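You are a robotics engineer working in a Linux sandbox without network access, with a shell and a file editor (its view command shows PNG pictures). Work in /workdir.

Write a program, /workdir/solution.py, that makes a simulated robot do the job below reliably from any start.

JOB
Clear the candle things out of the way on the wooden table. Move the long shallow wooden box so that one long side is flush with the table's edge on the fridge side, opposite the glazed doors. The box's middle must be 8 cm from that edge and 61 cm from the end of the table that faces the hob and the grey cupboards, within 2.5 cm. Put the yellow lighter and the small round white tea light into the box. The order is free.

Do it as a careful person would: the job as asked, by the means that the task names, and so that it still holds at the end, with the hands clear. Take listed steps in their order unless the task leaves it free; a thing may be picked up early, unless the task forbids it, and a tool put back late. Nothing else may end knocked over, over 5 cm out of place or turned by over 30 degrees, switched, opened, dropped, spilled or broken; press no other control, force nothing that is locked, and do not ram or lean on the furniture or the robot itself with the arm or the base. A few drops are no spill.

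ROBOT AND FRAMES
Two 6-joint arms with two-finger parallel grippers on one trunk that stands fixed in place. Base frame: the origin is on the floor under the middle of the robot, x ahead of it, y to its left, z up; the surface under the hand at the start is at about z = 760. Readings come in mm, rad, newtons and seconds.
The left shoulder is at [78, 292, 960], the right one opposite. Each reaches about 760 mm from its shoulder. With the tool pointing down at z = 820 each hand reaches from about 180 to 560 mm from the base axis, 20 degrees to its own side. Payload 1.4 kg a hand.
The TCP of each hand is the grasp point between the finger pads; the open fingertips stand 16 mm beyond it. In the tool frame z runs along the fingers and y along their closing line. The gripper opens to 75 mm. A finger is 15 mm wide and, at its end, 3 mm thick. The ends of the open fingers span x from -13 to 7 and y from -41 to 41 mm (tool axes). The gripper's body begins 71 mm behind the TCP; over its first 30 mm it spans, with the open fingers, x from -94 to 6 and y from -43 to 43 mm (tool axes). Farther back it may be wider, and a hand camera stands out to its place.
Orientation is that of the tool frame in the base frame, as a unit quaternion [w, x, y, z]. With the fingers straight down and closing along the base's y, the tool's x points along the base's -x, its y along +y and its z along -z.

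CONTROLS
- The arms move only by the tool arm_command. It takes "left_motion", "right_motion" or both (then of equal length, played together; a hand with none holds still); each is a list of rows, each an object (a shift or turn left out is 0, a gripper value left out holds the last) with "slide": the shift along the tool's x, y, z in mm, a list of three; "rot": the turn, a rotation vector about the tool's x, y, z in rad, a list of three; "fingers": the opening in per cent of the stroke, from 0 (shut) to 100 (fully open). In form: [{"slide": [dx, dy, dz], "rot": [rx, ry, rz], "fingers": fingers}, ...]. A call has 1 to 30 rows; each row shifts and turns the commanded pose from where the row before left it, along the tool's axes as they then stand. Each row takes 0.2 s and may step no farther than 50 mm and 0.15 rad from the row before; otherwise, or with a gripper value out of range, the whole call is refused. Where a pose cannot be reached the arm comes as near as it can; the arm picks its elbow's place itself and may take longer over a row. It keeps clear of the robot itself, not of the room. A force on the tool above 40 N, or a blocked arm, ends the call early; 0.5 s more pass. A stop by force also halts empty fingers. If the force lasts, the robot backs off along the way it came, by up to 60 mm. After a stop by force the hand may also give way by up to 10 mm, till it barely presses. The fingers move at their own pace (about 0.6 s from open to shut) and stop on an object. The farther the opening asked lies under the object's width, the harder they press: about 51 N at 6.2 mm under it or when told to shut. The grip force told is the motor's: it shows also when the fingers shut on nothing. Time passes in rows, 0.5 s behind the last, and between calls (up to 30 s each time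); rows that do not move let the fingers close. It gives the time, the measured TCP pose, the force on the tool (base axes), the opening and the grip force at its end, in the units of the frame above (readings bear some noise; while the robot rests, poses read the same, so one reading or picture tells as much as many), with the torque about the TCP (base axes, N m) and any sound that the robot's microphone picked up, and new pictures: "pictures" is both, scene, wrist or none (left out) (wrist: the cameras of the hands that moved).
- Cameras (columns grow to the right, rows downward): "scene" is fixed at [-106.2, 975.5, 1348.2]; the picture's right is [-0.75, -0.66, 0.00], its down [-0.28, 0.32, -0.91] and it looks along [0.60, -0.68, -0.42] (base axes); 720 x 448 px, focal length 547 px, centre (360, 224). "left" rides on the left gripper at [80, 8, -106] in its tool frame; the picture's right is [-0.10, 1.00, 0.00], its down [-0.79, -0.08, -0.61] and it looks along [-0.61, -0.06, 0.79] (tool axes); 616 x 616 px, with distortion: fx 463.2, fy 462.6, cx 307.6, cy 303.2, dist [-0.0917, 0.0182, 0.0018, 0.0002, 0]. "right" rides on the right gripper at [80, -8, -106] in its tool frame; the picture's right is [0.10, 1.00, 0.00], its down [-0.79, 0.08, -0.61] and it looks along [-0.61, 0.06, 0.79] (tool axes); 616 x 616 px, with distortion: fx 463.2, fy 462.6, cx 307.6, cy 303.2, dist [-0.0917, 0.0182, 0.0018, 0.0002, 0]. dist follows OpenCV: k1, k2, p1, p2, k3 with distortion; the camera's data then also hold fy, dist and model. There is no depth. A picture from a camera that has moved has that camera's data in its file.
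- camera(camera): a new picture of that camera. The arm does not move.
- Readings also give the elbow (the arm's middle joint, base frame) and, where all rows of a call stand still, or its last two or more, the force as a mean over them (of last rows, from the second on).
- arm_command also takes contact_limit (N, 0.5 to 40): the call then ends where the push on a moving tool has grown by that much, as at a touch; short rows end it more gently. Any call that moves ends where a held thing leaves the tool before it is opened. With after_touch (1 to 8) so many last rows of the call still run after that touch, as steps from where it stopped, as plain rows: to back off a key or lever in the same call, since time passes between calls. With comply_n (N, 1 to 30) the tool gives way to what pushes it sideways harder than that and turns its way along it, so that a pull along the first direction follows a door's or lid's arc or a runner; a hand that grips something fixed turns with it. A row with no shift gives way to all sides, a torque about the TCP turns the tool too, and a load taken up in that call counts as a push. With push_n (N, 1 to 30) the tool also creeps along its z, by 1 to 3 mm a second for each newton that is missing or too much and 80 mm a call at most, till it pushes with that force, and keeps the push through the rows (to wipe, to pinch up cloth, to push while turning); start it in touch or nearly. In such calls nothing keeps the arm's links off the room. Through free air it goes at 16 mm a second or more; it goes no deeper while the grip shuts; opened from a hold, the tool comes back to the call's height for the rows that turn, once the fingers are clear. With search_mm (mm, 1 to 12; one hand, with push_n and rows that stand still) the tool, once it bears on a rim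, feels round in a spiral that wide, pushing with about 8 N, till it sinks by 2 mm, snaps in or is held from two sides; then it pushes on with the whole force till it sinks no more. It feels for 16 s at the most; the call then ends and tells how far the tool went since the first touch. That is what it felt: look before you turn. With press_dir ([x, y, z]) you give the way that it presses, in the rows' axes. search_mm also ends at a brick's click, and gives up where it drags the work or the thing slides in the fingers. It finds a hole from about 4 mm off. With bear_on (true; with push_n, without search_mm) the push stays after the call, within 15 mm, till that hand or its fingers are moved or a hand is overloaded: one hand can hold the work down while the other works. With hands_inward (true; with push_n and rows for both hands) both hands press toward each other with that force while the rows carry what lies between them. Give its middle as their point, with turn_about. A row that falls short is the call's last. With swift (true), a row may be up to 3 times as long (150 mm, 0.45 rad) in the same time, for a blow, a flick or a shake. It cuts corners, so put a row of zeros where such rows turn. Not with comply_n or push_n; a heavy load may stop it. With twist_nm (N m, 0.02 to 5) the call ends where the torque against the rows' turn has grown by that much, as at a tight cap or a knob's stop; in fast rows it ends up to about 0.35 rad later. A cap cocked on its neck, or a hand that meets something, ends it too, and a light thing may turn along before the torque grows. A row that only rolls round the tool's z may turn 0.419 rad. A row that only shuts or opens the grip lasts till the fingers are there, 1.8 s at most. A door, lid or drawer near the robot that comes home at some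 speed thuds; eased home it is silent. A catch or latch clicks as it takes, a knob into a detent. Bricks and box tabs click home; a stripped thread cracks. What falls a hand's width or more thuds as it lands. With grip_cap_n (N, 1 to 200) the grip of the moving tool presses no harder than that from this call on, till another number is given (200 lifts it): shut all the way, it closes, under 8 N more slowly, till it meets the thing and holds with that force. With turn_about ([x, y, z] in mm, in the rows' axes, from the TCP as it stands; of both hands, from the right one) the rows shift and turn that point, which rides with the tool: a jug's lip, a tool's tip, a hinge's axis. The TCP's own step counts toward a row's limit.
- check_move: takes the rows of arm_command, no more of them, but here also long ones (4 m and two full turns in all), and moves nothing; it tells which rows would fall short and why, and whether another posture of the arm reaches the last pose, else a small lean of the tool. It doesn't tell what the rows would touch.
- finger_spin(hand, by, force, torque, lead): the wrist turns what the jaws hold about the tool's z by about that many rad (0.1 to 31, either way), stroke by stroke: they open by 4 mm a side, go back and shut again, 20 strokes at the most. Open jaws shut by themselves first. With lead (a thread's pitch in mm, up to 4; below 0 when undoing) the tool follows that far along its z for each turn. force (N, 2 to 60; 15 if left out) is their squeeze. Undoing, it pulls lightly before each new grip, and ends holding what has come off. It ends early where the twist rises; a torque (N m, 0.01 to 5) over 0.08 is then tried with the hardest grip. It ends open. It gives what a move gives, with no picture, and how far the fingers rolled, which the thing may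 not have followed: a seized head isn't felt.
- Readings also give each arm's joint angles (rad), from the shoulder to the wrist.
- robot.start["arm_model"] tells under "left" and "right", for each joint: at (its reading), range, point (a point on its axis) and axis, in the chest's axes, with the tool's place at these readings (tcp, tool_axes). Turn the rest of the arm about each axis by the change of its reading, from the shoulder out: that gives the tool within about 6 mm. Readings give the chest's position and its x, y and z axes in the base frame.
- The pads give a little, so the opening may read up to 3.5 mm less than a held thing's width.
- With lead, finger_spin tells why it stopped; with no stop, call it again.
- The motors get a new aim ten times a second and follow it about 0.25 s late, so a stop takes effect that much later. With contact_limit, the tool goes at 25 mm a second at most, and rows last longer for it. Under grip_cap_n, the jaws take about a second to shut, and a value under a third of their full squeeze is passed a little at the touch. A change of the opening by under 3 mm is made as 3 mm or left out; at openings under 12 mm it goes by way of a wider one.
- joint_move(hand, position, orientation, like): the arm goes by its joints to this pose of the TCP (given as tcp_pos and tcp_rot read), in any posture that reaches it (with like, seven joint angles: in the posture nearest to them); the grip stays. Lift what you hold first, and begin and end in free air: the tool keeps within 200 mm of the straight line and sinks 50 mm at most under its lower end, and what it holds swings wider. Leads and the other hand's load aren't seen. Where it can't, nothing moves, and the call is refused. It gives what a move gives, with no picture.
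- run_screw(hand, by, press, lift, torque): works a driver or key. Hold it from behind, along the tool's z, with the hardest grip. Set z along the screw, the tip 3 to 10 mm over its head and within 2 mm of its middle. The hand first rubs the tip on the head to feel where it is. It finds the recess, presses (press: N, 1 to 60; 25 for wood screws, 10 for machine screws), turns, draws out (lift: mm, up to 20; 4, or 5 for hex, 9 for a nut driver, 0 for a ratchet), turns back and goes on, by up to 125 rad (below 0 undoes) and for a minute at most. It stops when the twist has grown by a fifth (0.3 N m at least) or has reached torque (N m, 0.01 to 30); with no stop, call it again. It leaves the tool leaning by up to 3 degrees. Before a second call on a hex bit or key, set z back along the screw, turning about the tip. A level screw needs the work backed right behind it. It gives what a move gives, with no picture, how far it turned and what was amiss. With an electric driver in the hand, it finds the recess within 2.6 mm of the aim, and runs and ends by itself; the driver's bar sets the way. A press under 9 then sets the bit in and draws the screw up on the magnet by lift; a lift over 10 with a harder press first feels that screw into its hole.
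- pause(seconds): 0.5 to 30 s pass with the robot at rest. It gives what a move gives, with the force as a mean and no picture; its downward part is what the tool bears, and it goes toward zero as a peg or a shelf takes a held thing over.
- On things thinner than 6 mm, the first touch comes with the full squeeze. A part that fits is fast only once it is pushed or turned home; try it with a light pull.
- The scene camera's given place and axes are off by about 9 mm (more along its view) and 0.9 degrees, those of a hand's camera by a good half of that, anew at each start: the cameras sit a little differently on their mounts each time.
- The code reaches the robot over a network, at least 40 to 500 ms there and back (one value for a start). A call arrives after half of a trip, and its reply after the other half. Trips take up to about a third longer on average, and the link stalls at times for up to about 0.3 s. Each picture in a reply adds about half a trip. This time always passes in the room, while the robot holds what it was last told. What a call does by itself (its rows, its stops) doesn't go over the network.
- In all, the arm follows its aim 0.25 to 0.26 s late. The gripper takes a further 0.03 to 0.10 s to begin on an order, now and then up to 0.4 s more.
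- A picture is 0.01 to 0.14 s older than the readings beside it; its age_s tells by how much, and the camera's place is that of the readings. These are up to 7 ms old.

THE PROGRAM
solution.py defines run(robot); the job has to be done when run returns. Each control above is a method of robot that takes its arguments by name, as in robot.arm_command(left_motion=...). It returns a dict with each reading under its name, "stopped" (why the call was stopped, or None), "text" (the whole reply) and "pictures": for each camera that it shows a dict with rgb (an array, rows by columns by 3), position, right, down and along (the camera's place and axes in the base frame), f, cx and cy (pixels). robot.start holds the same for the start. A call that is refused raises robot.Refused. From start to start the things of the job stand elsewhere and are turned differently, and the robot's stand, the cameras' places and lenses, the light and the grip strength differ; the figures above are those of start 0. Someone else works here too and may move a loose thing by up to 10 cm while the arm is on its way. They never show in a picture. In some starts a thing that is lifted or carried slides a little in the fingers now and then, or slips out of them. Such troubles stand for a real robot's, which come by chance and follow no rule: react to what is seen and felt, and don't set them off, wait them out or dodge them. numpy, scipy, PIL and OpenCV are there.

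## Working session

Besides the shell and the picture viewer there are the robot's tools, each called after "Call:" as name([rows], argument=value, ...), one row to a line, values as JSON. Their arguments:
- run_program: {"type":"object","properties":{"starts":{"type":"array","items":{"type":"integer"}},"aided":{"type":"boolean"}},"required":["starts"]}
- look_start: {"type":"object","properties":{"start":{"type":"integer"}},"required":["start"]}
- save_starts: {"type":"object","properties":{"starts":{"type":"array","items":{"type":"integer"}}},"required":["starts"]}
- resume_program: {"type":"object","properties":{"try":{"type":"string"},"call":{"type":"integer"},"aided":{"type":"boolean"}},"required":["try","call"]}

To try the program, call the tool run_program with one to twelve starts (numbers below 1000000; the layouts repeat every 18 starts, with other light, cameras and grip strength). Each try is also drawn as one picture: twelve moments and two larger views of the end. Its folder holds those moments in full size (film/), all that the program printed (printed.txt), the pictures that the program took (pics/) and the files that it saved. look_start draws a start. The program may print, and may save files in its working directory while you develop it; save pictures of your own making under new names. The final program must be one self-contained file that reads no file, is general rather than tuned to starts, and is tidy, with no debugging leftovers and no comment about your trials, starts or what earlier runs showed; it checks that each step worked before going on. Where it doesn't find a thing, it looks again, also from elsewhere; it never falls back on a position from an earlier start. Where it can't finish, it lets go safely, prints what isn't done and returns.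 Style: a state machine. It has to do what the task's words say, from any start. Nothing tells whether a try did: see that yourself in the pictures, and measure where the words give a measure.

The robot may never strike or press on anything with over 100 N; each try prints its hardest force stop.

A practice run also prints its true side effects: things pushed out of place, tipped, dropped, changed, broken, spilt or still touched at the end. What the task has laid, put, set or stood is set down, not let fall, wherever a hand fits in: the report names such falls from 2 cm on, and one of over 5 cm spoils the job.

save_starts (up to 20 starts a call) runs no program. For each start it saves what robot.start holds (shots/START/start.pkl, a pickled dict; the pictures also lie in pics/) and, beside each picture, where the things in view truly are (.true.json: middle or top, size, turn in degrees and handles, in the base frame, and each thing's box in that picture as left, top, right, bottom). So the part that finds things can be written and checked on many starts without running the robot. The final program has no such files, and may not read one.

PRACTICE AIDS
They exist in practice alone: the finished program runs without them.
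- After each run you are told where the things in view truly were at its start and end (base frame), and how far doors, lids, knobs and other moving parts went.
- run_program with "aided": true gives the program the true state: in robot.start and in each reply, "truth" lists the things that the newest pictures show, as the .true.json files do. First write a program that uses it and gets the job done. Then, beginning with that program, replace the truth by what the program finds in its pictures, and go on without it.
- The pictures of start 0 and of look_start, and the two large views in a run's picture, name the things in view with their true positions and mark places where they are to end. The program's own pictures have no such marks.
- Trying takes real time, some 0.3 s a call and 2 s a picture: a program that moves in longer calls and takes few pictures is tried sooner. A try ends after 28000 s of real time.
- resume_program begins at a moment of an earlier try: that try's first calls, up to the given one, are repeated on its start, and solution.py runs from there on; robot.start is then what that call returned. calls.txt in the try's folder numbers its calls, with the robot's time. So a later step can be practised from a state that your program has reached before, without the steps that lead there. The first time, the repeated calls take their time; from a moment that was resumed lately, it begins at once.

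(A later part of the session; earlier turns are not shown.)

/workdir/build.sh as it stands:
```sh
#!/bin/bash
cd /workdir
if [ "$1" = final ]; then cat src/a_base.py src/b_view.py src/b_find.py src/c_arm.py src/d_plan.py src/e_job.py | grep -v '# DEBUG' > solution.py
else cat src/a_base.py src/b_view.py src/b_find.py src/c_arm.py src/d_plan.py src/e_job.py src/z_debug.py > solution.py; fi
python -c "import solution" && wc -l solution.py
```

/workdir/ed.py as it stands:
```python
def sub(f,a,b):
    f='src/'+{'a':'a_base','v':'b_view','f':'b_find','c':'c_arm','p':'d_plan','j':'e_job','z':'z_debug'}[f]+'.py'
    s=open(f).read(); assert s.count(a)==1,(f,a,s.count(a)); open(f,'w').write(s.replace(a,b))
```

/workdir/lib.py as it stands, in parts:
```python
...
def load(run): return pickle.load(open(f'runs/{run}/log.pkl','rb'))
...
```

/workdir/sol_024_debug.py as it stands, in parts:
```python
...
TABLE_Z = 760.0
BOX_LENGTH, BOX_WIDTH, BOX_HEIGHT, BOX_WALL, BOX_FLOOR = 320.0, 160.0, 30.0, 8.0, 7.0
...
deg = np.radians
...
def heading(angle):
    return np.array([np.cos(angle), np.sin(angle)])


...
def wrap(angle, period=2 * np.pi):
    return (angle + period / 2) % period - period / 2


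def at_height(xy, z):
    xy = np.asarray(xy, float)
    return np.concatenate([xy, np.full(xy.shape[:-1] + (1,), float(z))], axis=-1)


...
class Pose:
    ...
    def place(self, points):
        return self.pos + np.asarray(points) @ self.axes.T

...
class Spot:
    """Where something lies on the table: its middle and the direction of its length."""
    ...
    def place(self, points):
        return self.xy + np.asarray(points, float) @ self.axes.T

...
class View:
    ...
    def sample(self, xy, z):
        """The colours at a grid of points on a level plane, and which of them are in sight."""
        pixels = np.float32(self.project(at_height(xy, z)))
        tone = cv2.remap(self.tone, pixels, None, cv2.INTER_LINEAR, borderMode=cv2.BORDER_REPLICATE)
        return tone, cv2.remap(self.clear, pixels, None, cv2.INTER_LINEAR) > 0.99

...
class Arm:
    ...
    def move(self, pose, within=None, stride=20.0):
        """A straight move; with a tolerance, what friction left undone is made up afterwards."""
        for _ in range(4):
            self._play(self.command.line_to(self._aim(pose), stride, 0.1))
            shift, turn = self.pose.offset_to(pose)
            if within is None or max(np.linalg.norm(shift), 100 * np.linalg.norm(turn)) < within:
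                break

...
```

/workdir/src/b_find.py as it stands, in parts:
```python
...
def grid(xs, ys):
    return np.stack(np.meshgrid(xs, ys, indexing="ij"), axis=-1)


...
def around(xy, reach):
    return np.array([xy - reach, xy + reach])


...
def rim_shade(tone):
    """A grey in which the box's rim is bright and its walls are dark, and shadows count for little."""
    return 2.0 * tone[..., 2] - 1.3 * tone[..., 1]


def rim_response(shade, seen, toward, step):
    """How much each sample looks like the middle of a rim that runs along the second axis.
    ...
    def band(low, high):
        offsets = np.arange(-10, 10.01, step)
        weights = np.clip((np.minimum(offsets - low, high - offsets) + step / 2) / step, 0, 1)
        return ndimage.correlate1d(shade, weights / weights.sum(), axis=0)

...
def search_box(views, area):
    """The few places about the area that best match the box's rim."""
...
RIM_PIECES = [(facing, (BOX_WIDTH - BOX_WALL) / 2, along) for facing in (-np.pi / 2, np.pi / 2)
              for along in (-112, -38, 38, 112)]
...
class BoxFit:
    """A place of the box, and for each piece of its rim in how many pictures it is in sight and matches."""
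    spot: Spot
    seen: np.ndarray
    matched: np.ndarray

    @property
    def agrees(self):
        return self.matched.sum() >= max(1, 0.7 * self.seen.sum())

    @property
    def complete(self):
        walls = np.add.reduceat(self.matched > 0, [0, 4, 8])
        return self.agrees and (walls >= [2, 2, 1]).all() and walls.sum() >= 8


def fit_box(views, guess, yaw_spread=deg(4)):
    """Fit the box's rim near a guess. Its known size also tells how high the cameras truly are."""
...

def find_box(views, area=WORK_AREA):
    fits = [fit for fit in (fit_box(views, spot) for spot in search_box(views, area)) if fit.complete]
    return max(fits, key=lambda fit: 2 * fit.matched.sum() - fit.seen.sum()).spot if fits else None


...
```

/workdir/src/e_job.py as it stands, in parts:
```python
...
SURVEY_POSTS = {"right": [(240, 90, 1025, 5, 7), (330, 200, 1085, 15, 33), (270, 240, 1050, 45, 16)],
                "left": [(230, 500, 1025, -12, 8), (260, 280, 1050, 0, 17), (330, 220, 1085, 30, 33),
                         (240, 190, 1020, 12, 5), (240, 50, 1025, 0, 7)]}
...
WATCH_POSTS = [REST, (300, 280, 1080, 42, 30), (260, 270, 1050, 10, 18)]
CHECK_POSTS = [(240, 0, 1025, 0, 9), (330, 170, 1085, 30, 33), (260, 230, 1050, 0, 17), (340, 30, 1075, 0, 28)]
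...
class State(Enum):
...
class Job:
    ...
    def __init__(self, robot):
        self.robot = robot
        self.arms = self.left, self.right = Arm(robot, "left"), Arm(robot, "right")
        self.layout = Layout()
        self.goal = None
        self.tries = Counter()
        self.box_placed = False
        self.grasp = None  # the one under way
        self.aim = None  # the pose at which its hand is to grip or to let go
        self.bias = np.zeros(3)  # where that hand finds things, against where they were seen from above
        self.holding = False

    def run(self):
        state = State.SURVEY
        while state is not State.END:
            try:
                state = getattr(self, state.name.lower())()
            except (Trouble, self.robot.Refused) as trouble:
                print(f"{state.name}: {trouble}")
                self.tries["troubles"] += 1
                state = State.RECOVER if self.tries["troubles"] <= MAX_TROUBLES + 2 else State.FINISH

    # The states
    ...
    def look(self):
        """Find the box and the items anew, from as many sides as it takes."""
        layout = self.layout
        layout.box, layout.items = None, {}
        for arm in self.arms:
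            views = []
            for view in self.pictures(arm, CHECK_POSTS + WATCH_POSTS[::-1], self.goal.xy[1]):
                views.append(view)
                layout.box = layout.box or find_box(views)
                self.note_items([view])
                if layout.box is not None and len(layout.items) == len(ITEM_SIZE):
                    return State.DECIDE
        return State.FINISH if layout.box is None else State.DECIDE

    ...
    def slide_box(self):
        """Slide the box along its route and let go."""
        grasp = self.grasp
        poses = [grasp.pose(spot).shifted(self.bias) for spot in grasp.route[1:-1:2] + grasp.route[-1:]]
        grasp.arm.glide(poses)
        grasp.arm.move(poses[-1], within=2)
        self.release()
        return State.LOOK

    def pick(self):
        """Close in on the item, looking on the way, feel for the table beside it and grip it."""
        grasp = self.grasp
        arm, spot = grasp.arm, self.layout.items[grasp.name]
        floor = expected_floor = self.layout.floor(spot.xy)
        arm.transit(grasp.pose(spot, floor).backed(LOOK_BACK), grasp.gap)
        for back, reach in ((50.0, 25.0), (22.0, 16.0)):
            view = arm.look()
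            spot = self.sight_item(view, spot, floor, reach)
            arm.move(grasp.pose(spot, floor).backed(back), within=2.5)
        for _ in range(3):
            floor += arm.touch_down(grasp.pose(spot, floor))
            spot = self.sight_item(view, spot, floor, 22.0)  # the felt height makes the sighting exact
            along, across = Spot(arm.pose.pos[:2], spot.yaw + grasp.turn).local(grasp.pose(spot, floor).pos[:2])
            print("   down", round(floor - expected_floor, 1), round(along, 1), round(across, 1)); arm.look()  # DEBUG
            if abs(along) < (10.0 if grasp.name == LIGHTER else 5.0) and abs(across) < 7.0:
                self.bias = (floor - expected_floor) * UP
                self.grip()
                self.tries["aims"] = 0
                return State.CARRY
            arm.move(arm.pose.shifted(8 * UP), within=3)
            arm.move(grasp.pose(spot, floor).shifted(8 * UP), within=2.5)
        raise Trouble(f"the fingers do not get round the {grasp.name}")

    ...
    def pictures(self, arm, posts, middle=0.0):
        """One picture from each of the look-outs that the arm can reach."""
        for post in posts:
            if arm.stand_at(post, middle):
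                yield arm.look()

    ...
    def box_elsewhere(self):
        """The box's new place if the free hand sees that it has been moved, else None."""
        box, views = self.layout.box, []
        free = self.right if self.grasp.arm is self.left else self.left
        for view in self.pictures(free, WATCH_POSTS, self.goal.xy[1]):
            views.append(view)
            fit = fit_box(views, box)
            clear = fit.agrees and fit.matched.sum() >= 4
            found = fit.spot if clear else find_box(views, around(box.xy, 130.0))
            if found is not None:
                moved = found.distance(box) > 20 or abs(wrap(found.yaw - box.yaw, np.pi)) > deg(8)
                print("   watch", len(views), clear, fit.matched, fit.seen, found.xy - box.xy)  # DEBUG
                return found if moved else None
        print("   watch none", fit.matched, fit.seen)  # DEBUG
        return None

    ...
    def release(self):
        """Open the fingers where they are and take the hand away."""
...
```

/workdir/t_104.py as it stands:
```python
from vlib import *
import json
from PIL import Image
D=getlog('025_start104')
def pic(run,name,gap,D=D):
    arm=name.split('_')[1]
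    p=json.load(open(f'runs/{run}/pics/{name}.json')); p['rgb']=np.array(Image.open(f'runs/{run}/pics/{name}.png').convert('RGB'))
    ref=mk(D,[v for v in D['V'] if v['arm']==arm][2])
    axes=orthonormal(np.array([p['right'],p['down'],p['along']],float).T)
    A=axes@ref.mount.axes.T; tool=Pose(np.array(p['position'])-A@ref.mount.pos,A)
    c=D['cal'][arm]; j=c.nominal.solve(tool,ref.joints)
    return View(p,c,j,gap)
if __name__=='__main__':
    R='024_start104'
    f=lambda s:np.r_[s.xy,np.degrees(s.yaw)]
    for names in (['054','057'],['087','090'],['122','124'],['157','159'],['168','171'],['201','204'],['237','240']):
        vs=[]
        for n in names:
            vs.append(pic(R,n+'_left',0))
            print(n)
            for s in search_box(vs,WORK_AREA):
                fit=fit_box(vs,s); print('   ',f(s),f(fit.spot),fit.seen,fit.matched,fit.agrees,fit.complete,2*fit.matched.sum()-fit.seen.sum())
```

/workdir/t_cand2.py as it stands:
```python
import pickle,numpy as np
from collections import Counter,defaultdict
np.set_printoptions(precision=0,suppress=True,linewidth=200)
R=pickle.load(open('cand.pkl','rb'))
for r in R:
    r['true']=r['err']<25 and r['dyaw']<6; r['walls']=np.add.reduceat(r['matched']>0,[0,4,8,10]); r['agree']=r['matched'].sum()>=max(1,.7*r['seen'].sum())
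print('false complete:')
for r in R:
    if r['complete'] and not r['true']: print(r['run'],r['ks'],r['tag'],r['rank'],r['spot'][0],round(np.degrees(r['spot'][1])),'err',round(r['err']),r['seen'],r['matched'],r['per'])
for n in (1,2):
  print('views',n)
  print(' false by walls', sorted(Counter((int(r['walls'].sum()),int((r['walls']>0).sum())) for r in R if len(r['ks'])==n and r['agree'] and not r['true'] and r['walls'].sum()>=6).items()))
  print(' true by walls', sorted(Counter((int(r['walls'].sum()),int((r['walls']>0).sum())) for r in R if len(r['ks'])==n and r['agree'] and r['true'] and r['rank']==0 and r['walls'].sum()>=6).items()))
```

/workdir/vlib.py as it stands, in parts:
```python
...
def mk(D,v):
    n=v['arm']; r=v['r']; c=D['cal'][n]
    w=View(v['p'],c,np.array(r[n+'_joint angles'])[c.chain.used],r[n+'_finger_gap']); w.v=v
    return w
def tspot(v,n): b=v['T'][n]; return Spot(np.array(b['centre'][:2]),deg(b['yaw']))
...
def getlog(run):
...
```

```bash
cd /workdir && cat > t_prof.py <<'E'
from t_104 import *
# profiles across the seam and across real walls, in the rim's plane
def prof(w,spot,piece):
    facing,distance,along=RIM_PIECES[piece]; wall=Spot(spot.xy,spot.yaw+facing); z=TABLE_Z+BOX_HEIGHT
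    off=np.arange(-14,14.1); tone,seen=w.sample(wall.place(grid(distance+off,along+np.arange(-32.,33,2))),z)
    sight=at_height(wall.place([distance,along]),z)-w.camera.pos
    s=rim_shade(tone).mean(1)
    print(piece,'slope %5.2f'%(heading(wall.yaw)@sight[:2]/sight[2]),' '.join('%3d'%round(10*x) for x in s), seen.mean().round(1))
R='024_start104'
w=pic(R,'054_left',0); f=Spot(np.array([406.7,158.3]),deg(-.2))
print('false'); [prof(w,f,k) for k in (0,1,4,5,6,7,10,11)]
for n in('061_left','064_left'):
    w=pic(R,n,44); ft=fit_box([w],f); print(n,ft.seen,ft.matched); [prof(w,ft.spot,k) for k in range(12) if ft.matched[k]]
t=Spot(np.array([412,312.]),0)
for n in('243_left','246_left'):
    w=pic(R,n,44); ft=fit_box([w],t); print(n,ft.seen,ft.matched); [prof(w,ft.spot,k) for k in range(12) if ft.matched[k]]
t=Spot(np.array([391,260.]),0)
for n in('026_left','030_left'):
    w=pic(R,n,44); ft=fit_box([w],t); print(n,ft.seen,ft.matched); [prof(w,ft.spot,k) for k in range(12) if ft.matched[k]]
E
python3 t_prof.py
```

```text
false
0 slope -0.07  -1  -1  -1  -1  -1  -2  -6 -13  -9  -2  -1  -1  -1  -1  -1  -1  -1  -1  -1  -1  -1  -1  -1  -1  -1  -1  -1  -1  -2 1.0
1 slope -0.07   1   1   1   1   1   0  -6  -9  -3   0   1   1   1   1   1   1   1   1   1   1   1   1   1   1   1   1   1   1   0 1.0
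4 slope -0.41   0   0   0  -1  -1  -1  -1   0   0   1   1   1   2   2   3   3   3   2   1  -1  -4  -8 -11 -13 -13 -12 -12 -11 -11 1.0
5 slope -0.41  -2  -2  -3  -3  -4  -5  -4  -3  -2  -1   0   0   1   1   2   2   2   1   0  -2  -4  -5  -5  -5  -5  -4  -4  -4  -3 1.0
6 slope -0.41  -3  -4  -4  -6  -8  -9  -7  -6  -4  -3  -2  -1  -1   0   1   1   1   0  -1  -3  -5  -5  -5  -5  -4  -4  -4  -3  -3 1.0
7 slope -0.41  -3  -4  -5  -8 -12 -11  -9  -7  -5  -4  -3  -2  -1   0   0   1   0   0  -2  -4  -6  -6  -5  -5  -4  -4  -4  -3  -3 1.0
10 slope  0.34  -1  -1  -1  -1  -1  -1  -1  -1  -1  -1  -1  -1  -1  -1  -1  -1  -1  -1  -1  -1  -3 -13 -23 -23 -24 -22 -18 -17 -18 1.0
11 slope  0.34  -1  -1  -1  -1  -1  -1  -1  -1  -1  -1  -1  -1  -1  -1  -1  -1  -1  -1  -2  -2  -8 -20 -26 -26 -27 -24 -23 -24 -24 1.0
061_left [0 1 1 1 1 0 0 0 1 0 0 0] [0 1 1 1 1 0 0 0 0 0 0 0]
1 slope -0.05  -2  -2  -2  -2  -1  -1  -2 -15 -19  -5  -2  -2  -3  -3  -3  -3  -2  -2  -2  -2  -1  -1  -1   0   0   0  -1  -1  -1 1.0
2 slope -0.05  -2  -2  -2  -2  -2  -2  -6 -10  -5  -3  -3  -3  -3  -2  -2  -1  -1  -1  -1  -1  -1  -1  -1  -1  -1  -1  -1  -2  -2 1.0
3 slope -0.05   2   2   2   2   0  -7  -6  -1   1   1   1   0   0   0   0   0   1   1   1   1   1   1   1   1   1   1   0   0   0 1.0
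4 slope -0.69  -2  -1  -1  -1   0   0   0   1   1   1   2   2   2   2   2   1  -1  -5 -10 -12 -11 -11 -10 -10 -10 -10 -10 -10 -10 1.0
064_left [0 1 1 1 0 0 0 0 0 0 0 0] [0 1 1 1 0 0 0 0 0 0 0 0]
1 slope -0.05  -2  -2  -2  -1  -1  -1  -1  -9 -21  -5  -2  -2  -2  -2  -2  -2  -2  -2  -2  -2  -1  -1  -1   0   0   0  -1  -1  -2 1.0
2 slope -0.05  -1  -1  -1  -1  -1   0   0  -2  -6  -2  -1  -1  -1  -1   0   0   0   0   0   0   0   0   0   0   0   0   0   0  -1 1.0
3 slope -0.05   3   4   4   4   3   4   1 -12  -3   3   3   3   3   2   2   2   3   3   3   3   3   3   3   3   3   3   3   3   2 1.0
243_left [0 1 1 1 1 0 0 0 0 0 0 0] [0 1 1 1 1 0 0 0 0 0 0 0]
1 slope -0.01 -13 -14 -14 -14 -15 -16 -18 -20 -22 -21 -12  -6  -3  -1   0   0  -1  -3  -3  -3  -2  -2  -1  -1  -1  -1  -1  -1  -1 1.0
2 slope -0.01 -15 -17 -18 -21 -24 -27 -29 -32 -26 -12  -7  -3  -1   1   1  -1  -3  -4  -3  -3  -2  -2  -2  -2  -2  -2  -2  -2  -2 1.0
3 slope -0.01 -24 -25 -26 -26 -27 -28 -28 -18  -8  -4  -1   1   2   3   2   1   1   1   1   1   1   1   1   2   2   2   2   2   2 1.0
4 slope -0.73  -4  -3  -2  -1   0   1   1   2   2   1   0  -2  -3  -2  -2  -2  -1  -1  -1  -1  -1   0   0   0   0  -1  -1  -1  -1 1.0
246_left [0 1 1 1 0 0 0 0 0 0 0 0] [0 1 1 1 0 0 0 0 0 0 0 0]
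1 slope -0.03 -13 -14 -15 -16 -17 -18 -21 -23 -25 -18  -8  -4  -1   0   1   0  -3  -3  -3  -2  -2  -1  -1  -1  -1  -1  -1  -1  -1 1.0
2 slope -0.03 -15 -17 -19 -22 -24 -28 -31 -30 -15  -8  -4   0   1   2   1  -1  -1   0   0   0   0   0   0   1   1   1   1   1   1 1.0
3 slope -0.03 -23 -23 -24 -25 -25 -26 -21  -9  -4  -1   2   3   4   4   3   3   4   4   4   4   4   4   4   4   4   4   4   4   4 1.0
026_left [0 1 1 1 1 0 0 0 1 0 0 0] [0 1 1 1 1 0 0 0 1 0 0 0]
1 slope -0.05 -15 -15 -16 -17 -17 -17 -18 -18 -20 -12  -6  -3  -1   0   0  -1  -3  -3  -3  -2  -2  -2  -2  -1  -1  -1  -1  -1  -1 1.0
2 slope -0.05 -16 -17 -19 -22 -25 -28 -31 -29 -14  -9  -5  -3  -1   0   0  -3  -5  -4  -4  -4  -3  -3  -3  -3  -3  -3  -2  -2  -2 1.0
3 slope -0.05 -25 -26 -27 -27 -28 -29 -26 -14  -8  -4  -1   1   2   2   0  -1  -1   0   0   0   0   0   0   0   0   0   0   0   0 1.0
4 slope -0.70  -4  -4  -3  -2  -1   0   1   1   1   1  -1  -3  -4  -3  -3  -3  -3  -3  -3  -3  -3  -2  -2  -2  -2  -2  -2  -2  -2 1.0
8 slope -1.17 -10 -10 -10  -9  -9  -9  -9  -9  -9  -9  -9  -9  -9  -8  -9  -9  -8  -8  -8  -8  -8  -8  -8  -8  -8  -7  -7  -7  -7 0.4
030_left [0 1 0 0 0 0 0 0 0 0 0 0] [0 1 0 0 0 0 0 0 0 0 0 0]
1 slope -0.05  -3  -3  -3  -3  -4  -4  -4  -3  -3  -2  -2  -2  -1  -1   0   0   0   0   0   0   0   0   0   0   0   0   0   0   0 0.9
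```

```bash
cd /workdir && cp -r src src_v3 && cat ed.py && python3 - <<'E'
from ed import sub
sub('f','''    rim, ahead, behind = band(-3, 3.5), band(4.5, 9), band(-9, -4.5)
''','''    shade = ndimage.grey_closing(shade, size=(2 * round(2 / step) + 1, 1))  # without the table's thin seams
    rim, ahead, behind = band(-3, 3.5), band(4.5, 9), band(-9, -4.5)
''')
E
cat > t_cand3.py <<'E'
from vlib import *
from multiprocessing import Pool
R0=pickle.load(open('cand.pkl','rb'))
def one(run):
    D=getlog(run); V={(v['k'],v['arm']):v for v in D['V']}; out=[]; C={}
    for r in R0:
        if r['run']!=run or (r['matched']>0).sum()<6: continue
        for k in r['ks']:
            if (k,r['arm']) not in C: C[k,r['arm']]=mk(D,V[k,r['arm']])
        fit=fit_box([C[k,r['arm']] for k in r['ks']],Spot(*r['spot']))
        out.append(dict(r,seen=fit.seen,matched=fit.matched,complete=fit.complete,moved=fit.spot.xy-r['spot'][0]))
        if len(C)>6: C={}
    return out
if __name__=='__main__':
    with Pool(2) as p: R=sum(p.map(one,sorted({r['run'] for r in R0}),1),[])
    pickle.dump(R,open('cand3.pkl','wb'))
    m=np.array([np.linalg.norm(r['moved']) for r in R if r['err']<25 and r['dyaw']<3]); print(np.percentile(m,[50,95,99,100]))
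E
export OMP_NUM_THREADS=1; time python3 t_cand3.py; sed 's/cand.pkl/cand3.pkl/' t_cand2.py | python3 -; python3 t_104.py | head -12
```

```text
def sub(f,a,b):
    f='src/'+{'a':'a_base','v':'b_view','f':'b_find','c':'c_arm','p':'d_plan','j':'e_job','z':'z_debug'}[f]+'.py'
    s=open(f).read(); assert s.count(a)==1,(f,a,s.count(a)); open(f,'w').write(s.replace(a,b))
[0.2 1.3 3.1 6.8]
false complete:
016_start30 [6] survey 3 [404. 142.] 180 err 155 [0 1 1 1 1 1 1 0 1 1 0 0] [0 1 1 1 1 1 1 0 1 1 0 0] None
016_start32 [12, 14] survey 1 [388. 274.] 171 err 14 [2 1 1 1 1 1 1 1 1 1 1 2] [2 0 1 1 1 1 0 1 1 0 0 2] None
019_start51 [7] survey 2 [ 892. -122.] 34 err 442 [1 1 1 1 0 1 1 1 1 1 1 1] [1 1 1 1 0 1 1 1 0 0 0 1] None
020_start2053 [5] survey 3 [899. -85.] 31 err 533 [1 1 1 1 0 1 1 1 1 0 1 1] [1 1 0 1 0 1 1 1 1 0 0 1] None
020_start3054 [7] survey 1 [408. 140.] 0 err 157 [1 1 1 0 1 1 1 1 0 0 1 1] [1 1 1 0 1 1 1 1 0 0 1 1] None
021_start51 [7] survey 2 [ 893. -123.] 34 err 443 [1 1 1 1 0 1 1 1 1 1 1 1] [1 1 1 1 0 1 1 1 0 0 0 1] None
022_start50 [14, 16] survey 2 [390. 274.] 170 err 14 [2 1 1 1 0 1 1 1 1 1 1 2] [2 0 1 1 0 1 0 1 1 1 0 2] None
023_start66 [40] grasp_box 1 [404. 150.] 0 err 146 [1 1 1 0 0 1 1 1 0 0 1 1] [1 1 1 0 0 1 1 1 0 0 1 1] None
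023_start66 [70] grasp_box 0 [404. 151.] 0 err 144 [1 1 1 0 0 1 1 1 0 0 1 1] [1 1 1 0 0 1 1 1 0 0 1 1] None
views 1
 false by walls [((6, 2), 3), ((6, 3), 20), ((7, 3), 17), ((7, 4), 1), ((8, 3), 9), ((8, 4), 1), ((9, 3), 1)]
 true by walls [((6, 2), 8), ((6, 3), 34), ((7, 3), 76), ((7, 4), 1), ((8, 2), 3), ((8, 3), 62), ((8, 4), 33), ((9, 3), 31), ((9, 4), 64), ((10, 3), 23), ((10, 4), 94), ((11, 4), 128), ((12, 4), 246)]
views 2
 false by walls [((6, 2), 1), ((6, 3), 7), ((7, 3), 3), ((8, 4), 2)]
 true by walls [((6, 2), 18), ((6, 3), 4), ((7, 3), 45), ((7, 4), 1), ((8, 3), 24), ((8, 4), 2), ((9, 3), 3), ((9, 4), 37), ((10, 3), 42), ((10, 4), 30), ((11, 4), 76), ((12, 4), 295)]
054
    [402.5 307.5   0. ] [412.5 312.8  -0.4] [1 1 1 1 1 0 0 0 1 1 0 1] [1 1 1 1 1 0 0 0 1 0 0 1] True False 6
    [172.5  42.5  90. ] [174.8  42.5  90.1] [1 1 1 1 0 0 0 0 0 0 0 0] [1 1 1 1 0 0 0 0 0 0 0 0] True False 4
    [321.3 389.5  93. ] [329.  390.5  90.6] [1 1 0 0 0 0 0 1 0 0 1 1] [0 0 0 0 0 0 0 1 0 0 1 1] False False 1
    [177.6 191.1  87. ] [176.  191.1  88.8] [1 1 1 1 0 0 0 0 0 0 0 1] [1 1 1 1 0 0 0 0 0 0 0 0] True False 3
057
    [402.5 310.    0. ] [411.9 311.8  -0.1] [1 1 1 2 1 0 0 0 2 2 0 1] [1 1 1 2 1 0 0 0 1 1 0 1] True False 7
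    [482.5 392.5  90. ] [492.6 392.2  90.7] [2 2 0 0 0 0 1 1 0 0 2 2] [1 1 0 0 0 0 0 0 0 0 2 2] False False 2
    [184.2 287.2  84. ] [179.2 287.5  87.3] [1 1 0 0 0 0 0 0 0 0 0 0] [1 1 0 0 0 0 0 0 0 0 0 0] True False 2
    [ 98.7 238.4 174. ] [ 96.3 238.6 176.2] [0 0 0 0 0 0 0 0 0 0 1 1] [0 0 0 0 0 0 0 0 0 0 1 1] True False 2
087
    [402.5 307.5   0. ] [413.  313.8  -0.4] [1 1 1 1 1 0 0 0 1 1 0 1] [1 1 1 1 1 0 0 0 1 1 0 1] True False 8
real	0m29.044s
user	0m49.307s
sys	0m5.350s
```

```bash
cd /workdir && grep -h '!!    watch' runs/0{18,19,20,21,22,23}*/trace.txt | awk '{print $3,$4}' | sort | uniq -c | sort -rn | head; grep '!!    watch' runs/0{18,19,20,21,22,23}*/trace.txt | grep -v 'watch 1 True' | cut -c1-170
python3 - <<'E'
import pickle,numpy as np
from collections import Counter
R=pickle.load(open('cand3.pkl','rb'))
for tag in('look','watch_box','grasp_box'):
  for n in(1,2):
    c=Counter()
    for r in R:
        if r['tag']==tag and len(r['ks'])==n and r['rank']==0 and r['err']<25:
            w=np.add.reduceat(r['matched']>0,[0,4,8,10]); c[int(w.sum()),int((w>0).sum())]+=1
    print(tag,n,sorted(c.items()))
E
```

```text
     65 1 True
      2 1 False
      1 none [3
      1 2 True
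      1 2 False
runs/021_start11062/trace.txt:!!    watch 2 False [0 1 0 0 1 2 2 1 1 1 1 2] [2 1 2 2 1 2 2 1 2 2 1 2] [127.4 -15.1]
runs/021_start51/trace.txt:!!    watch 2 True [1 1 0 0 0 0 1 2 0 0 2 2] [1 1 0 0 0 1 1 2 0 0 2 2] [ 5.3 -0.9]
runs/022_start62/trace.txt:!!    watch 1 False [1 1 0 0 0 0 1 1 0 0 0 0] [1 1 0 0 0 0 1 1 0 0 1 1] [-51.1  -1.9]
runs/023_start64/trace.txt:!!    watch none [3 2 1 1 0 0 1 3 0 0 2 3] [3 2 2 3 1 1 3 3 2 2 2 3]
runs/023_start66/trace.txt:!!    watch 1 False [1 1 1 0 0 0 0 0 0 0 1 1] [1 1 1 0 0 1 1 1 0 0 1 1] [  -2.9 -143.8]
look 1 [((6, 3), 4), ((7, 3), 8), ((8, 3), 16), ((8, 4), 1), ((9, 3), 2), ((9, 4), 2), ((10, 4), 16), ((11, 4), 63), ((12, 4), 237)]
look 2 [((6, 2), 18), ((6, 3), 1), ((7, 3), 26), ((8, 3), 13), ((9, 3), 1), ((9, 4), 2), ((10, 3), 3), ((10, 4), 2), ((11, 4), 5), ((12, 4), 162)]
watch_box 1 [((7, 4), 1), ((8, 3), 3), ((8, 4), 2), ((9, 3), 7), ((9, 4), 18), ((10, 3), 16), ((10, 4), 26), ((11, 4), 38), ((12, 4), 5)]
watch_box 2 [((10, 4), 1)]
grasp_box 1 [((5, 3), 1), ((6, 3), 3), ((7, 3), 2), ((8, 3), 1), ((8, 4), 1), ((9, 4), 1), ((10, 4), 5), ((11, 4), 4)]
grasp_box 2 [((8, 3), 2)]
```

```bash
cd /workdir && cat t_gb2.py t_m.py; python3 t_m.py 023_start66:40,70 020_start3054:7 016_start30:6
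```

```text
from vlib import *
D=getlog(sys.argv[1]); ks=list(map(int,sys.argv[2:])); ims=[]
for v in D['V']:
    if v['k'] in ks:
        w=mk(D,v); t=tspot(v,'seed box'); f=fit_box([w],t); im=np.ascontiguousarray(v['p']['rgb'][...,::-1]).copy()
        for i,(facing,dist,along) in enumerate(RIM_PIECES):
            wall=Spot(f.spot.xy,f.spot.yaw+facing); p=w.project(at_height(wall.place([[dist,along-32],[dist,along+32]]),790))
            if f.seen[i]: cv2.line(im,tuple(np.int32(p[0])),tuple(np.int32(p[1])),(0,200,0) if f.matched[i] else (0,0,255),1)
        ims.append(im)
        x,y=t.xy; ims.append(cv2.resize(over(w,790,x-200,x+200,y-200,y+200,1.0,[0,-1.3,2.0]),(616,616)))
mont(ims,'x.png',2)
from vlib import *
ims=[]
for a in sys.argv[1:]:
    run,ks=a.split(':'); D=getlog(run)
    for k in map(int,ks.split(',')):
        v=[v for v in D['V'] if v['k']==k][0]; im=np.ascontiguousarray(v['p']['rgb'][:470,:,::-1]).copy()
        im=cv2.resize(im,None,fx=0.68,fy=0.68,interpolation=cv2.INTER_AREA); cv2.putText(im,f'{run[9:]} {k}',(3,14),0,0.5,(0,0,255),1); ims.append(im)
mont(ims,'x.png',3)
```

View /workdir/x.png

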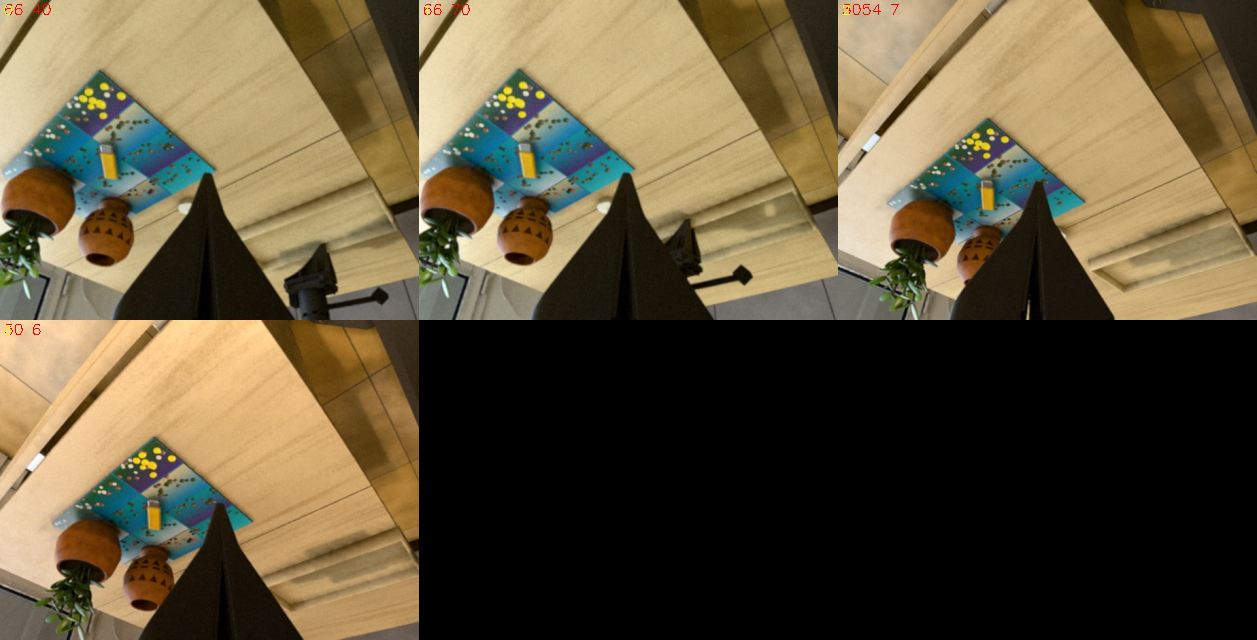

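```bash
cd /workdir && python3 - <<'E'
from ed import sub
sub('f','''    shade = ndimage.grey_closing(shade, size=(2 * round(2 / step) + 1, 1))  # without the table's thin seams
''','''    shade = ndimage.grey_closing(shade, size=(2 * int(seam / 2 / step) + 1, 1))
''')
sub('f','''def rim_response(shade, seen, toward, step):''','''def rim_response(shade, seen, toward, step, seam=5.0):''')
sub('f','''    The wall under a rim shows dark on the side of the camera, which toward tells by its sign.
''','''    The wall under a rim shows dark on the side of the camera, which toward tells by its sign.
    Dark lines no wider than seam are joints in the table, and are left out.
''')
sub('f','''            response, valid = rim_response(rim_shade(tone), seen, -normal @ sight[:2], 1.0)
''','''            slope = normal @ sight[:2] / sight[2]
            response, valid = rim_response(rim_shade(tone), seen, slope, 1.0, np.clip(SEAMK * abs(slope), 5.0, SEAMM))
''')
sub('f','''rows.append([*normal, -along, normal @ sight[:2] / sight[2]])''','''rows.append([*normal, -along, slope])''')
sub('f','''WORK_AREA = ''','''SEAMK, SEAMM = float(os.environ.get('SK',10)), 13
WORK_AREA = ''')
E
export OMP_NUM_THREADS=1; for k in 8 12; do SK=$k python3 t_cand3.py; sed 's/cand.pkl/cand3.pkl/' t_cand2.py | python3 -; done
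```

```text
[0.2 1.3 3.  6.9]
false complete:
016_start32 [12, 14] survey 1 [388. 274.] 171 err 14 [2 1 1 1 1 1 1 1 1 1 1 2] [2 0 1 1 1 1 0 1 1 0 0 2] None
019_start51 [7] survey 2 [ 892. -122.] 34 err 442 [1 1 1 1 0 1 1 1 1 1 1 1] [1 1 1 1 0 1 1 1 0 0 0 1] None
020_start2053 [5] survey 3 [899. -85.] 31 err 533 [1 1 1 1 0 1 1 1 1 0 1 1] [1 1 0 1 0 1 1 1 1 0 0 1] None
021_start51 [7] survey 2 [ 893. -123.] 34 err 443 [1 1 1 1 0 1 1 1 1 1 1 1] [1 1 1 1 0 1 1 1 0 0 0 1] None
022_start50 [14, 16] survey 2 [390. 274.] 170 err 14 [2 1 1 1 0 1 1 1 1 1 1 2] [2 0 1 1 0 1 0 1 1 1 0 2] None
views 1
 false by walls [((6, 2), 3), ((6, 3), 18), ((7, 3), 13), ((8, 3), 6), ((8, 4), 1)]
 true by walls [((6, 2), 8), ((6, 3), 33), ((7, 3), 78), ((7, 4), 1), ((8, 2), 3), ((8, 3), 60), ((8, 4), 30), ((9, 3), 33), ((9, 4), 67), ((10, 3), 21), ((10, 4), 90), ((11, 4), 127), ((12, 4), 252)]
views 2
 false by walls [((6, 3), 7), ((7, 3), 3), ((8, 4), 2)]
 true by walls [((6, 2), 16), ((6, 3), 4), ((7, 3), 49), ((8, 3), 24), ((8, 4), 6), ((9, 3), 2), ((9, 4), 35), ((10, 3), 42), ((10, 4), 29), ((11, 4), 74), ((12, 4), 297)]
[0.3 1.5 3.  7. ]
false complete:
016_start32 [12, 14] survey 1 [388. 274.] 171 err 14 [2 1 1 1 1 1 1 1 1 1 1 2] [2 0 1 1 1 1 0 1 1 0 0 2] None
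019_start44 [16, 18] survey 3 [447. 198.] 7 err 14 [2 1 0 0 2 1 2 2 1 2 2 2] [2 1 0 0 1 0 2 2 1 2 2 0] [np.int64(5), np.int64(8)]
019_start50 [14, 16] survey 3 [391. 274.] 170 err 14 [2 1 1 1 1 1 2 1 1 1 2 2] [2 0 1 1 1 1 1 1 1 0 1 2] [np.int64(3), np.int64(8)]
019_start51 [7] survey 2 [ 892. -122.] 34 err 442 [1 1 1 1 0 1 1 1 1 1 1 1] [1 1 1 1 0 1 1 1 0 0 0 1] None
020_start2053 [5] survey 3 [899. -85.] 31 err 533 [1 1 1 1 0 1 1 1 1 0 1 1] [1 1 0 1 0 1 1 1 1 0 0 1] None
021_start50 [14, 16] survey 3 [389. 273.] 170 err 14 [2 1 1 1 1 1 1 1 1 1 2 2] [2 0 1 1 1 1 0 1 1 0 1 2] None
021_start51 [7] survey 2 [ 893. -123.] 34 err 443 [1 1 1 1 0 1 1 1 1 1 1 1] [1 1 1 1 0 1 1 1 0 0 0 1] None
views 1
 false by walls [((6, 2), 3), ((6, 3), 11), ((7, 3), 18), ((8, 3), 6), ((8, 4), 1)]
 true by walls [((6, 2), 8), ((6, 3), 33), ((7, 3), 77), ((8, 2), 3), ((8, 3), 59), ((8, 4), 31), ((9, 3), 33), ((9, 4), 69), ((10, 3), 20), ((10, 4), 90), ((11, 4), 125), ((12, 4), 255)]
views 2
 false by walls [((6, 3), 5), ((7, 3), 5), ((7, 4), 1), ((8, 4), 2), ((9, 4), 1), ((10, 4), 1)]
 true by walls [((6, 2), 17), ((6, 3), 5), ((7, 3), 45), ((8, 3), 18), ((8, 4), 8), ((9, 3), 3), ((9, 4), 40), ((10, 3), 42), ((10, 4), 29), ((11, 4), 78), ((12, 4), 294)]
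```

```bash
cd /workdir && python3 - <<'E'
from ed import sub
sub('f','''SEAMK, SEAMM = float(os.environ.get('SK',10)), 13
''','')
sub('f','''np.clip(SEAMK * abs(slope), 5.0, SEAMM))''','''np.clip(10 * abs(slope), 5.0, 13.0))''')
sub('f','''    @property
    def complete(self):
        walls = np.add.reduceat(self.matched > 0, [0, 4, 8])
        return self.agrees and (walls >= [2, 2, 1]).all() and walls.sum() >= 8
''','''    def shows(self, walls):
        """Whether so many of the four walls match, over most of their length."""
        pieces = np.add.reduceat(self.matched > 0, [0, 4, 8, 10])
        return self.agrees and (pieces > 0).sum() >= walls and pieces.sum() >= walls + 5
''')
sub('f','''def find_box(views, area=WORK_AREA):
    fits = [fit for fit in (fit_box(views, spot) for spot in search_box(views, area)) if fit.complete]
''','''def find_box(views, area=WORK_AREA, walls=4):
    """The box's spot, or None if fewer of its walls are to be seen."""
    fits = [fit for fit in (fit_box(views, spot) for spot in search_box(views, area)) if fit.shows(walls)]
''')
sub('j','''find_box(views, around(box.xy, 130.0))''','''find_box(views, around(box.xy, 130.0), walls=3)''')
sub('j','''        layout.box, layout.items = None, {}
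        for arm in self.arms:
            views = []
            for view in self.pictures(arm, CHECK_POSTS + WATCH_POSTS[::-1], self.goal.xy[1]):
''','''        layout.box, layout.items = None, {}
        first = max(0, self.setbacks - 1)  # in case that the usual look-out misleads
        posts = np.roll(CHECK_POSTS + WATCH_POSTS[::-1], -first, axis=0)
        for arm in self.arms:
            views = []
            for view in self.pictures(arm, posts, self.goal.xy[1]):
''')
sub('j','''        self.tries = Counter()
''','''        self.tries = Counter()
        self.setbacks = 0  # troubles since the last step that worked
''')
sub('j','''                self.tries["troubles"] += 1
''','''                self.tries["troubles"] += 1
                self.setbacks += 1
''')
sub('j','''        grasp.arm.move(poses[-1], within=2)
        self.release()
''','''        grasp.arm.move(poses[-1], within=2)
        self.release()
        self.setbacks = 0
''')
sub('j','''            return State.CARRY
        self.release()
''','''            return State.CARRY
        self.release()
        self.setbacks = 0
''')
E
sed -i 's/fit.complete/fit.shows(4)/' t_104.py t_cand.py t_cand3.py
cat > t_seq.py <<'E'
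# replay the survey and every LOOK of the logs with the present box finder
from vlib import *
from multiprocessing import Pool
def one(run):
    D=getlog(run); out=[]; G=[]; last=None
    for v in D['V']:
        if v['k']==0: continue
        if v['tag'] in('look','survey') and v['arm']=='left':
            if last is None or last['tag']!=v['tag'] or v['k']-last['k']>4 or last['arm']!='left': G.append([])
            G[-1].append(v)
        last=v
    for g in G:
        ws=[]; b=None
        if g[0]['tag']=='survey': ws=[mk(D,v) for v in g]; b=find_box(ws); v=g[-1]
        else:
            for v in g:
                ws.append(mk(D,v)); b=find_box(ws)
                if b: break
        t=tspot(v,'seed box')
        out.append((run,g[0]['tag'],g[0]['k'],len(g),len(ws),b and b.distance(t),b and abs(np.degrees(wrap(b.yaw-t.yaw,np.pi))),np.r_[t.xy,np.degrees(t.yaw)]))
    return out
if __name__=='__main__':
    runs=sorted(os.path.basename(os.path.dirname(f)) for f in glob.glob('runs/*/cal.pkl'))
    runs=[r for r in runs if r>='016']
    with Pool(2) as p: R=sum(p.map(one,runs,1),[])
    from collections import Counter
    print(Counter((r[1],r[4],r[5] is not None) for r in R))
    for r in R:
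        if r[5] is None or r[5]>14 or r[6]>2.5: print(r)
    print(np.percentile([r[5] for r in R if r[5]],[50,95,100]))
E
export OMP_NUM_THREADS=1; time python3 t_seq.py
```

```text
Counter({('look', 1, True): 286, ('survey', 5, True): 62, ('look', 1, False): 4, ('look', 2, False): 3, ('look', 3, True): 1, ('look', 2, True): 1})
('019_start39', 'look', 97, 2, 1, 14.039820879434592, np.float64(0.21269925124123548), array([325.,   2.,  90.]))
('021_start51', 'look', 30, 2, 2, None, None, array([582., 106.,   0.]))
('021_start51', 'look', 43, 2, 2, None, None, array([582., 106.,   0.]))
('022_start62', 'look', 47, 2, 2, None, None, array([388., 187.,   0.]))
('023_start64', 'look', 172, 1, 1, None, None, array([332., 222., -90.]))
('023_start64', 'look', 210, 1, 1, None, None, array([332., 222., -90.]))
('023_start68', 'look', 267, 1, 1, None, None, array([343., 230.,  90.]))
('023_start68', 'look', 302, 1, 1, None, None, array([343., 230.,  90.]))
[ 4.7 11.9 14. ]
real	3m24.035s
user	6m27.958s
sys	0m1.972s
```

```bash
cd /workdir && python3 - <<'E'
from ed import sub
sub('j','''layout.box = layout.box or find_box(views)''','''layout.box = layout.box or find_box(views, walls=4 if len(views) < 5 else 3)''')
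sub('j','''            layout.box = find_box(views[self.left])''','''            layout.box = find_box(views[self.left], walls=4 if posts is SURVEY_POSTS else 3)''')
E
cat > t_104b.py <<'E'
from t_104 import *
R='024_start104'
f=lambda s:s and np.r_[s.xy,np.degrees(s.yaw)]
for names in (['054','057'],['087','090'],['122','124'],['237','240']):
    vs=[pic(R,n+'_left',0) for n in names]
    print([f(find_box(vs[:k],walls=w)) for k in(1,2) for w in (4,3)])
g=Spot(np.array([406.7,158.3]),deg(-.2))
for n in('061_left','064_left','094_left','096_left'):
    ft=fit_box([pic(R,n,44)],g); print(n,ft.seen,ft.matched,ft.agrees)
E
python3 t_104b.py
cat > t_close.py <<'E'
# close looks at the box: does the fit still agree?
from vlib import *
from multiprocessing import Pool
def one(run):
    D=getlog(run); out=[]
    for v in D['V']:
        if v['tag']=='grasp_box' and v['r'][v['arm']+'_finger_gap']>30 and 'seed box' in v['seen']:
            t=tspot(v,'seed box'); f=fit_box([mk(D,v)],t,deg(2))
            out.append((run,v['k'],f.agrees,f.matched.sum(),f.seen.sum(),round(f.spot.distance(t),1)))
    return out
if __name__=='__main__':
    runs=sorted(os.path.basename(os.path.dirname(f)) for f in glob.glob('runs/*/cal.pkl'))
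    with Pool(2) as p: R=sum(p.map(one,[r for r in runs if r>='016'],1),[])
    from collections import Counter
    print(sorted(Counter((bool(r[2]),int(r[3])) for r in R).items())); print([r for r in R if not r[2] or r[5]>14])
E
OMP_NUM_THREADS=1 python3 t_close.py; ./build.sh
```

```text
[None, None, None, array([411.7, 311.5,  -0.1])]
[None, array([413. , 313.9,  -0.4]), None, array([411.8, 312. ,  -0.1])]
[None, array([413. , 313.6,  -0.3]), None, array([412.2, 312. ,  -0. ])]
[None, array([413. , 313.7,  -0.3]), None, array([411.9, 311.9,  -0. ])]
061_left [0 1 1 0 1 0 0 0 1 0 0 0] [0 1 1 0 1 0 0 0 0 0 0 0] True
064_left [0 1 1 0 0 0 0 0 0 0 0 0] [0 1 1 0 0 0 0 0 0 0 0 0] True
094_left [0 0 1 1 1 0 0 0 1 1 0 0] [0 0 1 1 1 0 0 0 0 0 0 0] False
096_left [0 0 1 0 0 0 0 0 1 0 0 0] [0 0 1 0 0 0 0 0 0 0 0 0] False
[((True, 2), 4), ((True, 3), 37), ((True, 4), 47), ((True, 5), 26), ((True, 6), 66), ((True, 7), 8)]
[]
1377 solution.py
```

```bash
cd /workdir && python3 - <<'E'
from ed import sub
sub('f','''self.matched.sum() >= max(1, 0.7 * self.seen.sum())''','''self.matched.sum() >= max(2, 0.7 * self.seen.sum())''')
E
./build.sh; df -h /workdir | tail -1; cat t_ev.py
```

```text
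1377 solution.py
/dev/vda        252G  8.6G   73G  11% /
import pickle,sys,numpy as np,glob
for run in sys.argv[1:]:
    L=pickle.load(open(f'{run}/log.pkl','rb')); last={}; ev=[]
    for k,r in enumerate(L):
        if r.get('call','camera')!='camera': continue
        for t in r.get('truth',[]):
            if 'centre' in t:
                c=np.array(t['centre']); n=t['name']
                if n in last and np.linalg.norm(c-last[n][0])>2.5 and not(n=='seed box' and any(L[j]['tag']=='slide_box' for j in range(last[n][1],k))) and not (c[2]>last[n][0][2]+2 or last[n][0][2]>780 and n!='seed box'):
                    ev.append(f"{n[:8]} {last[n][1]}-{k}({r['tag']}) {(c-last[n][0]).astype(int).tolist()}")
                last[n]=(c,k)
    tr=[l[3:60] for l in open(f'{run}/trace.txt') if l.startswith('!! ') and l[3].isupper() and 'Done' not in l]
    print(run[5:],ev,[t.strip() for t in tr])
```

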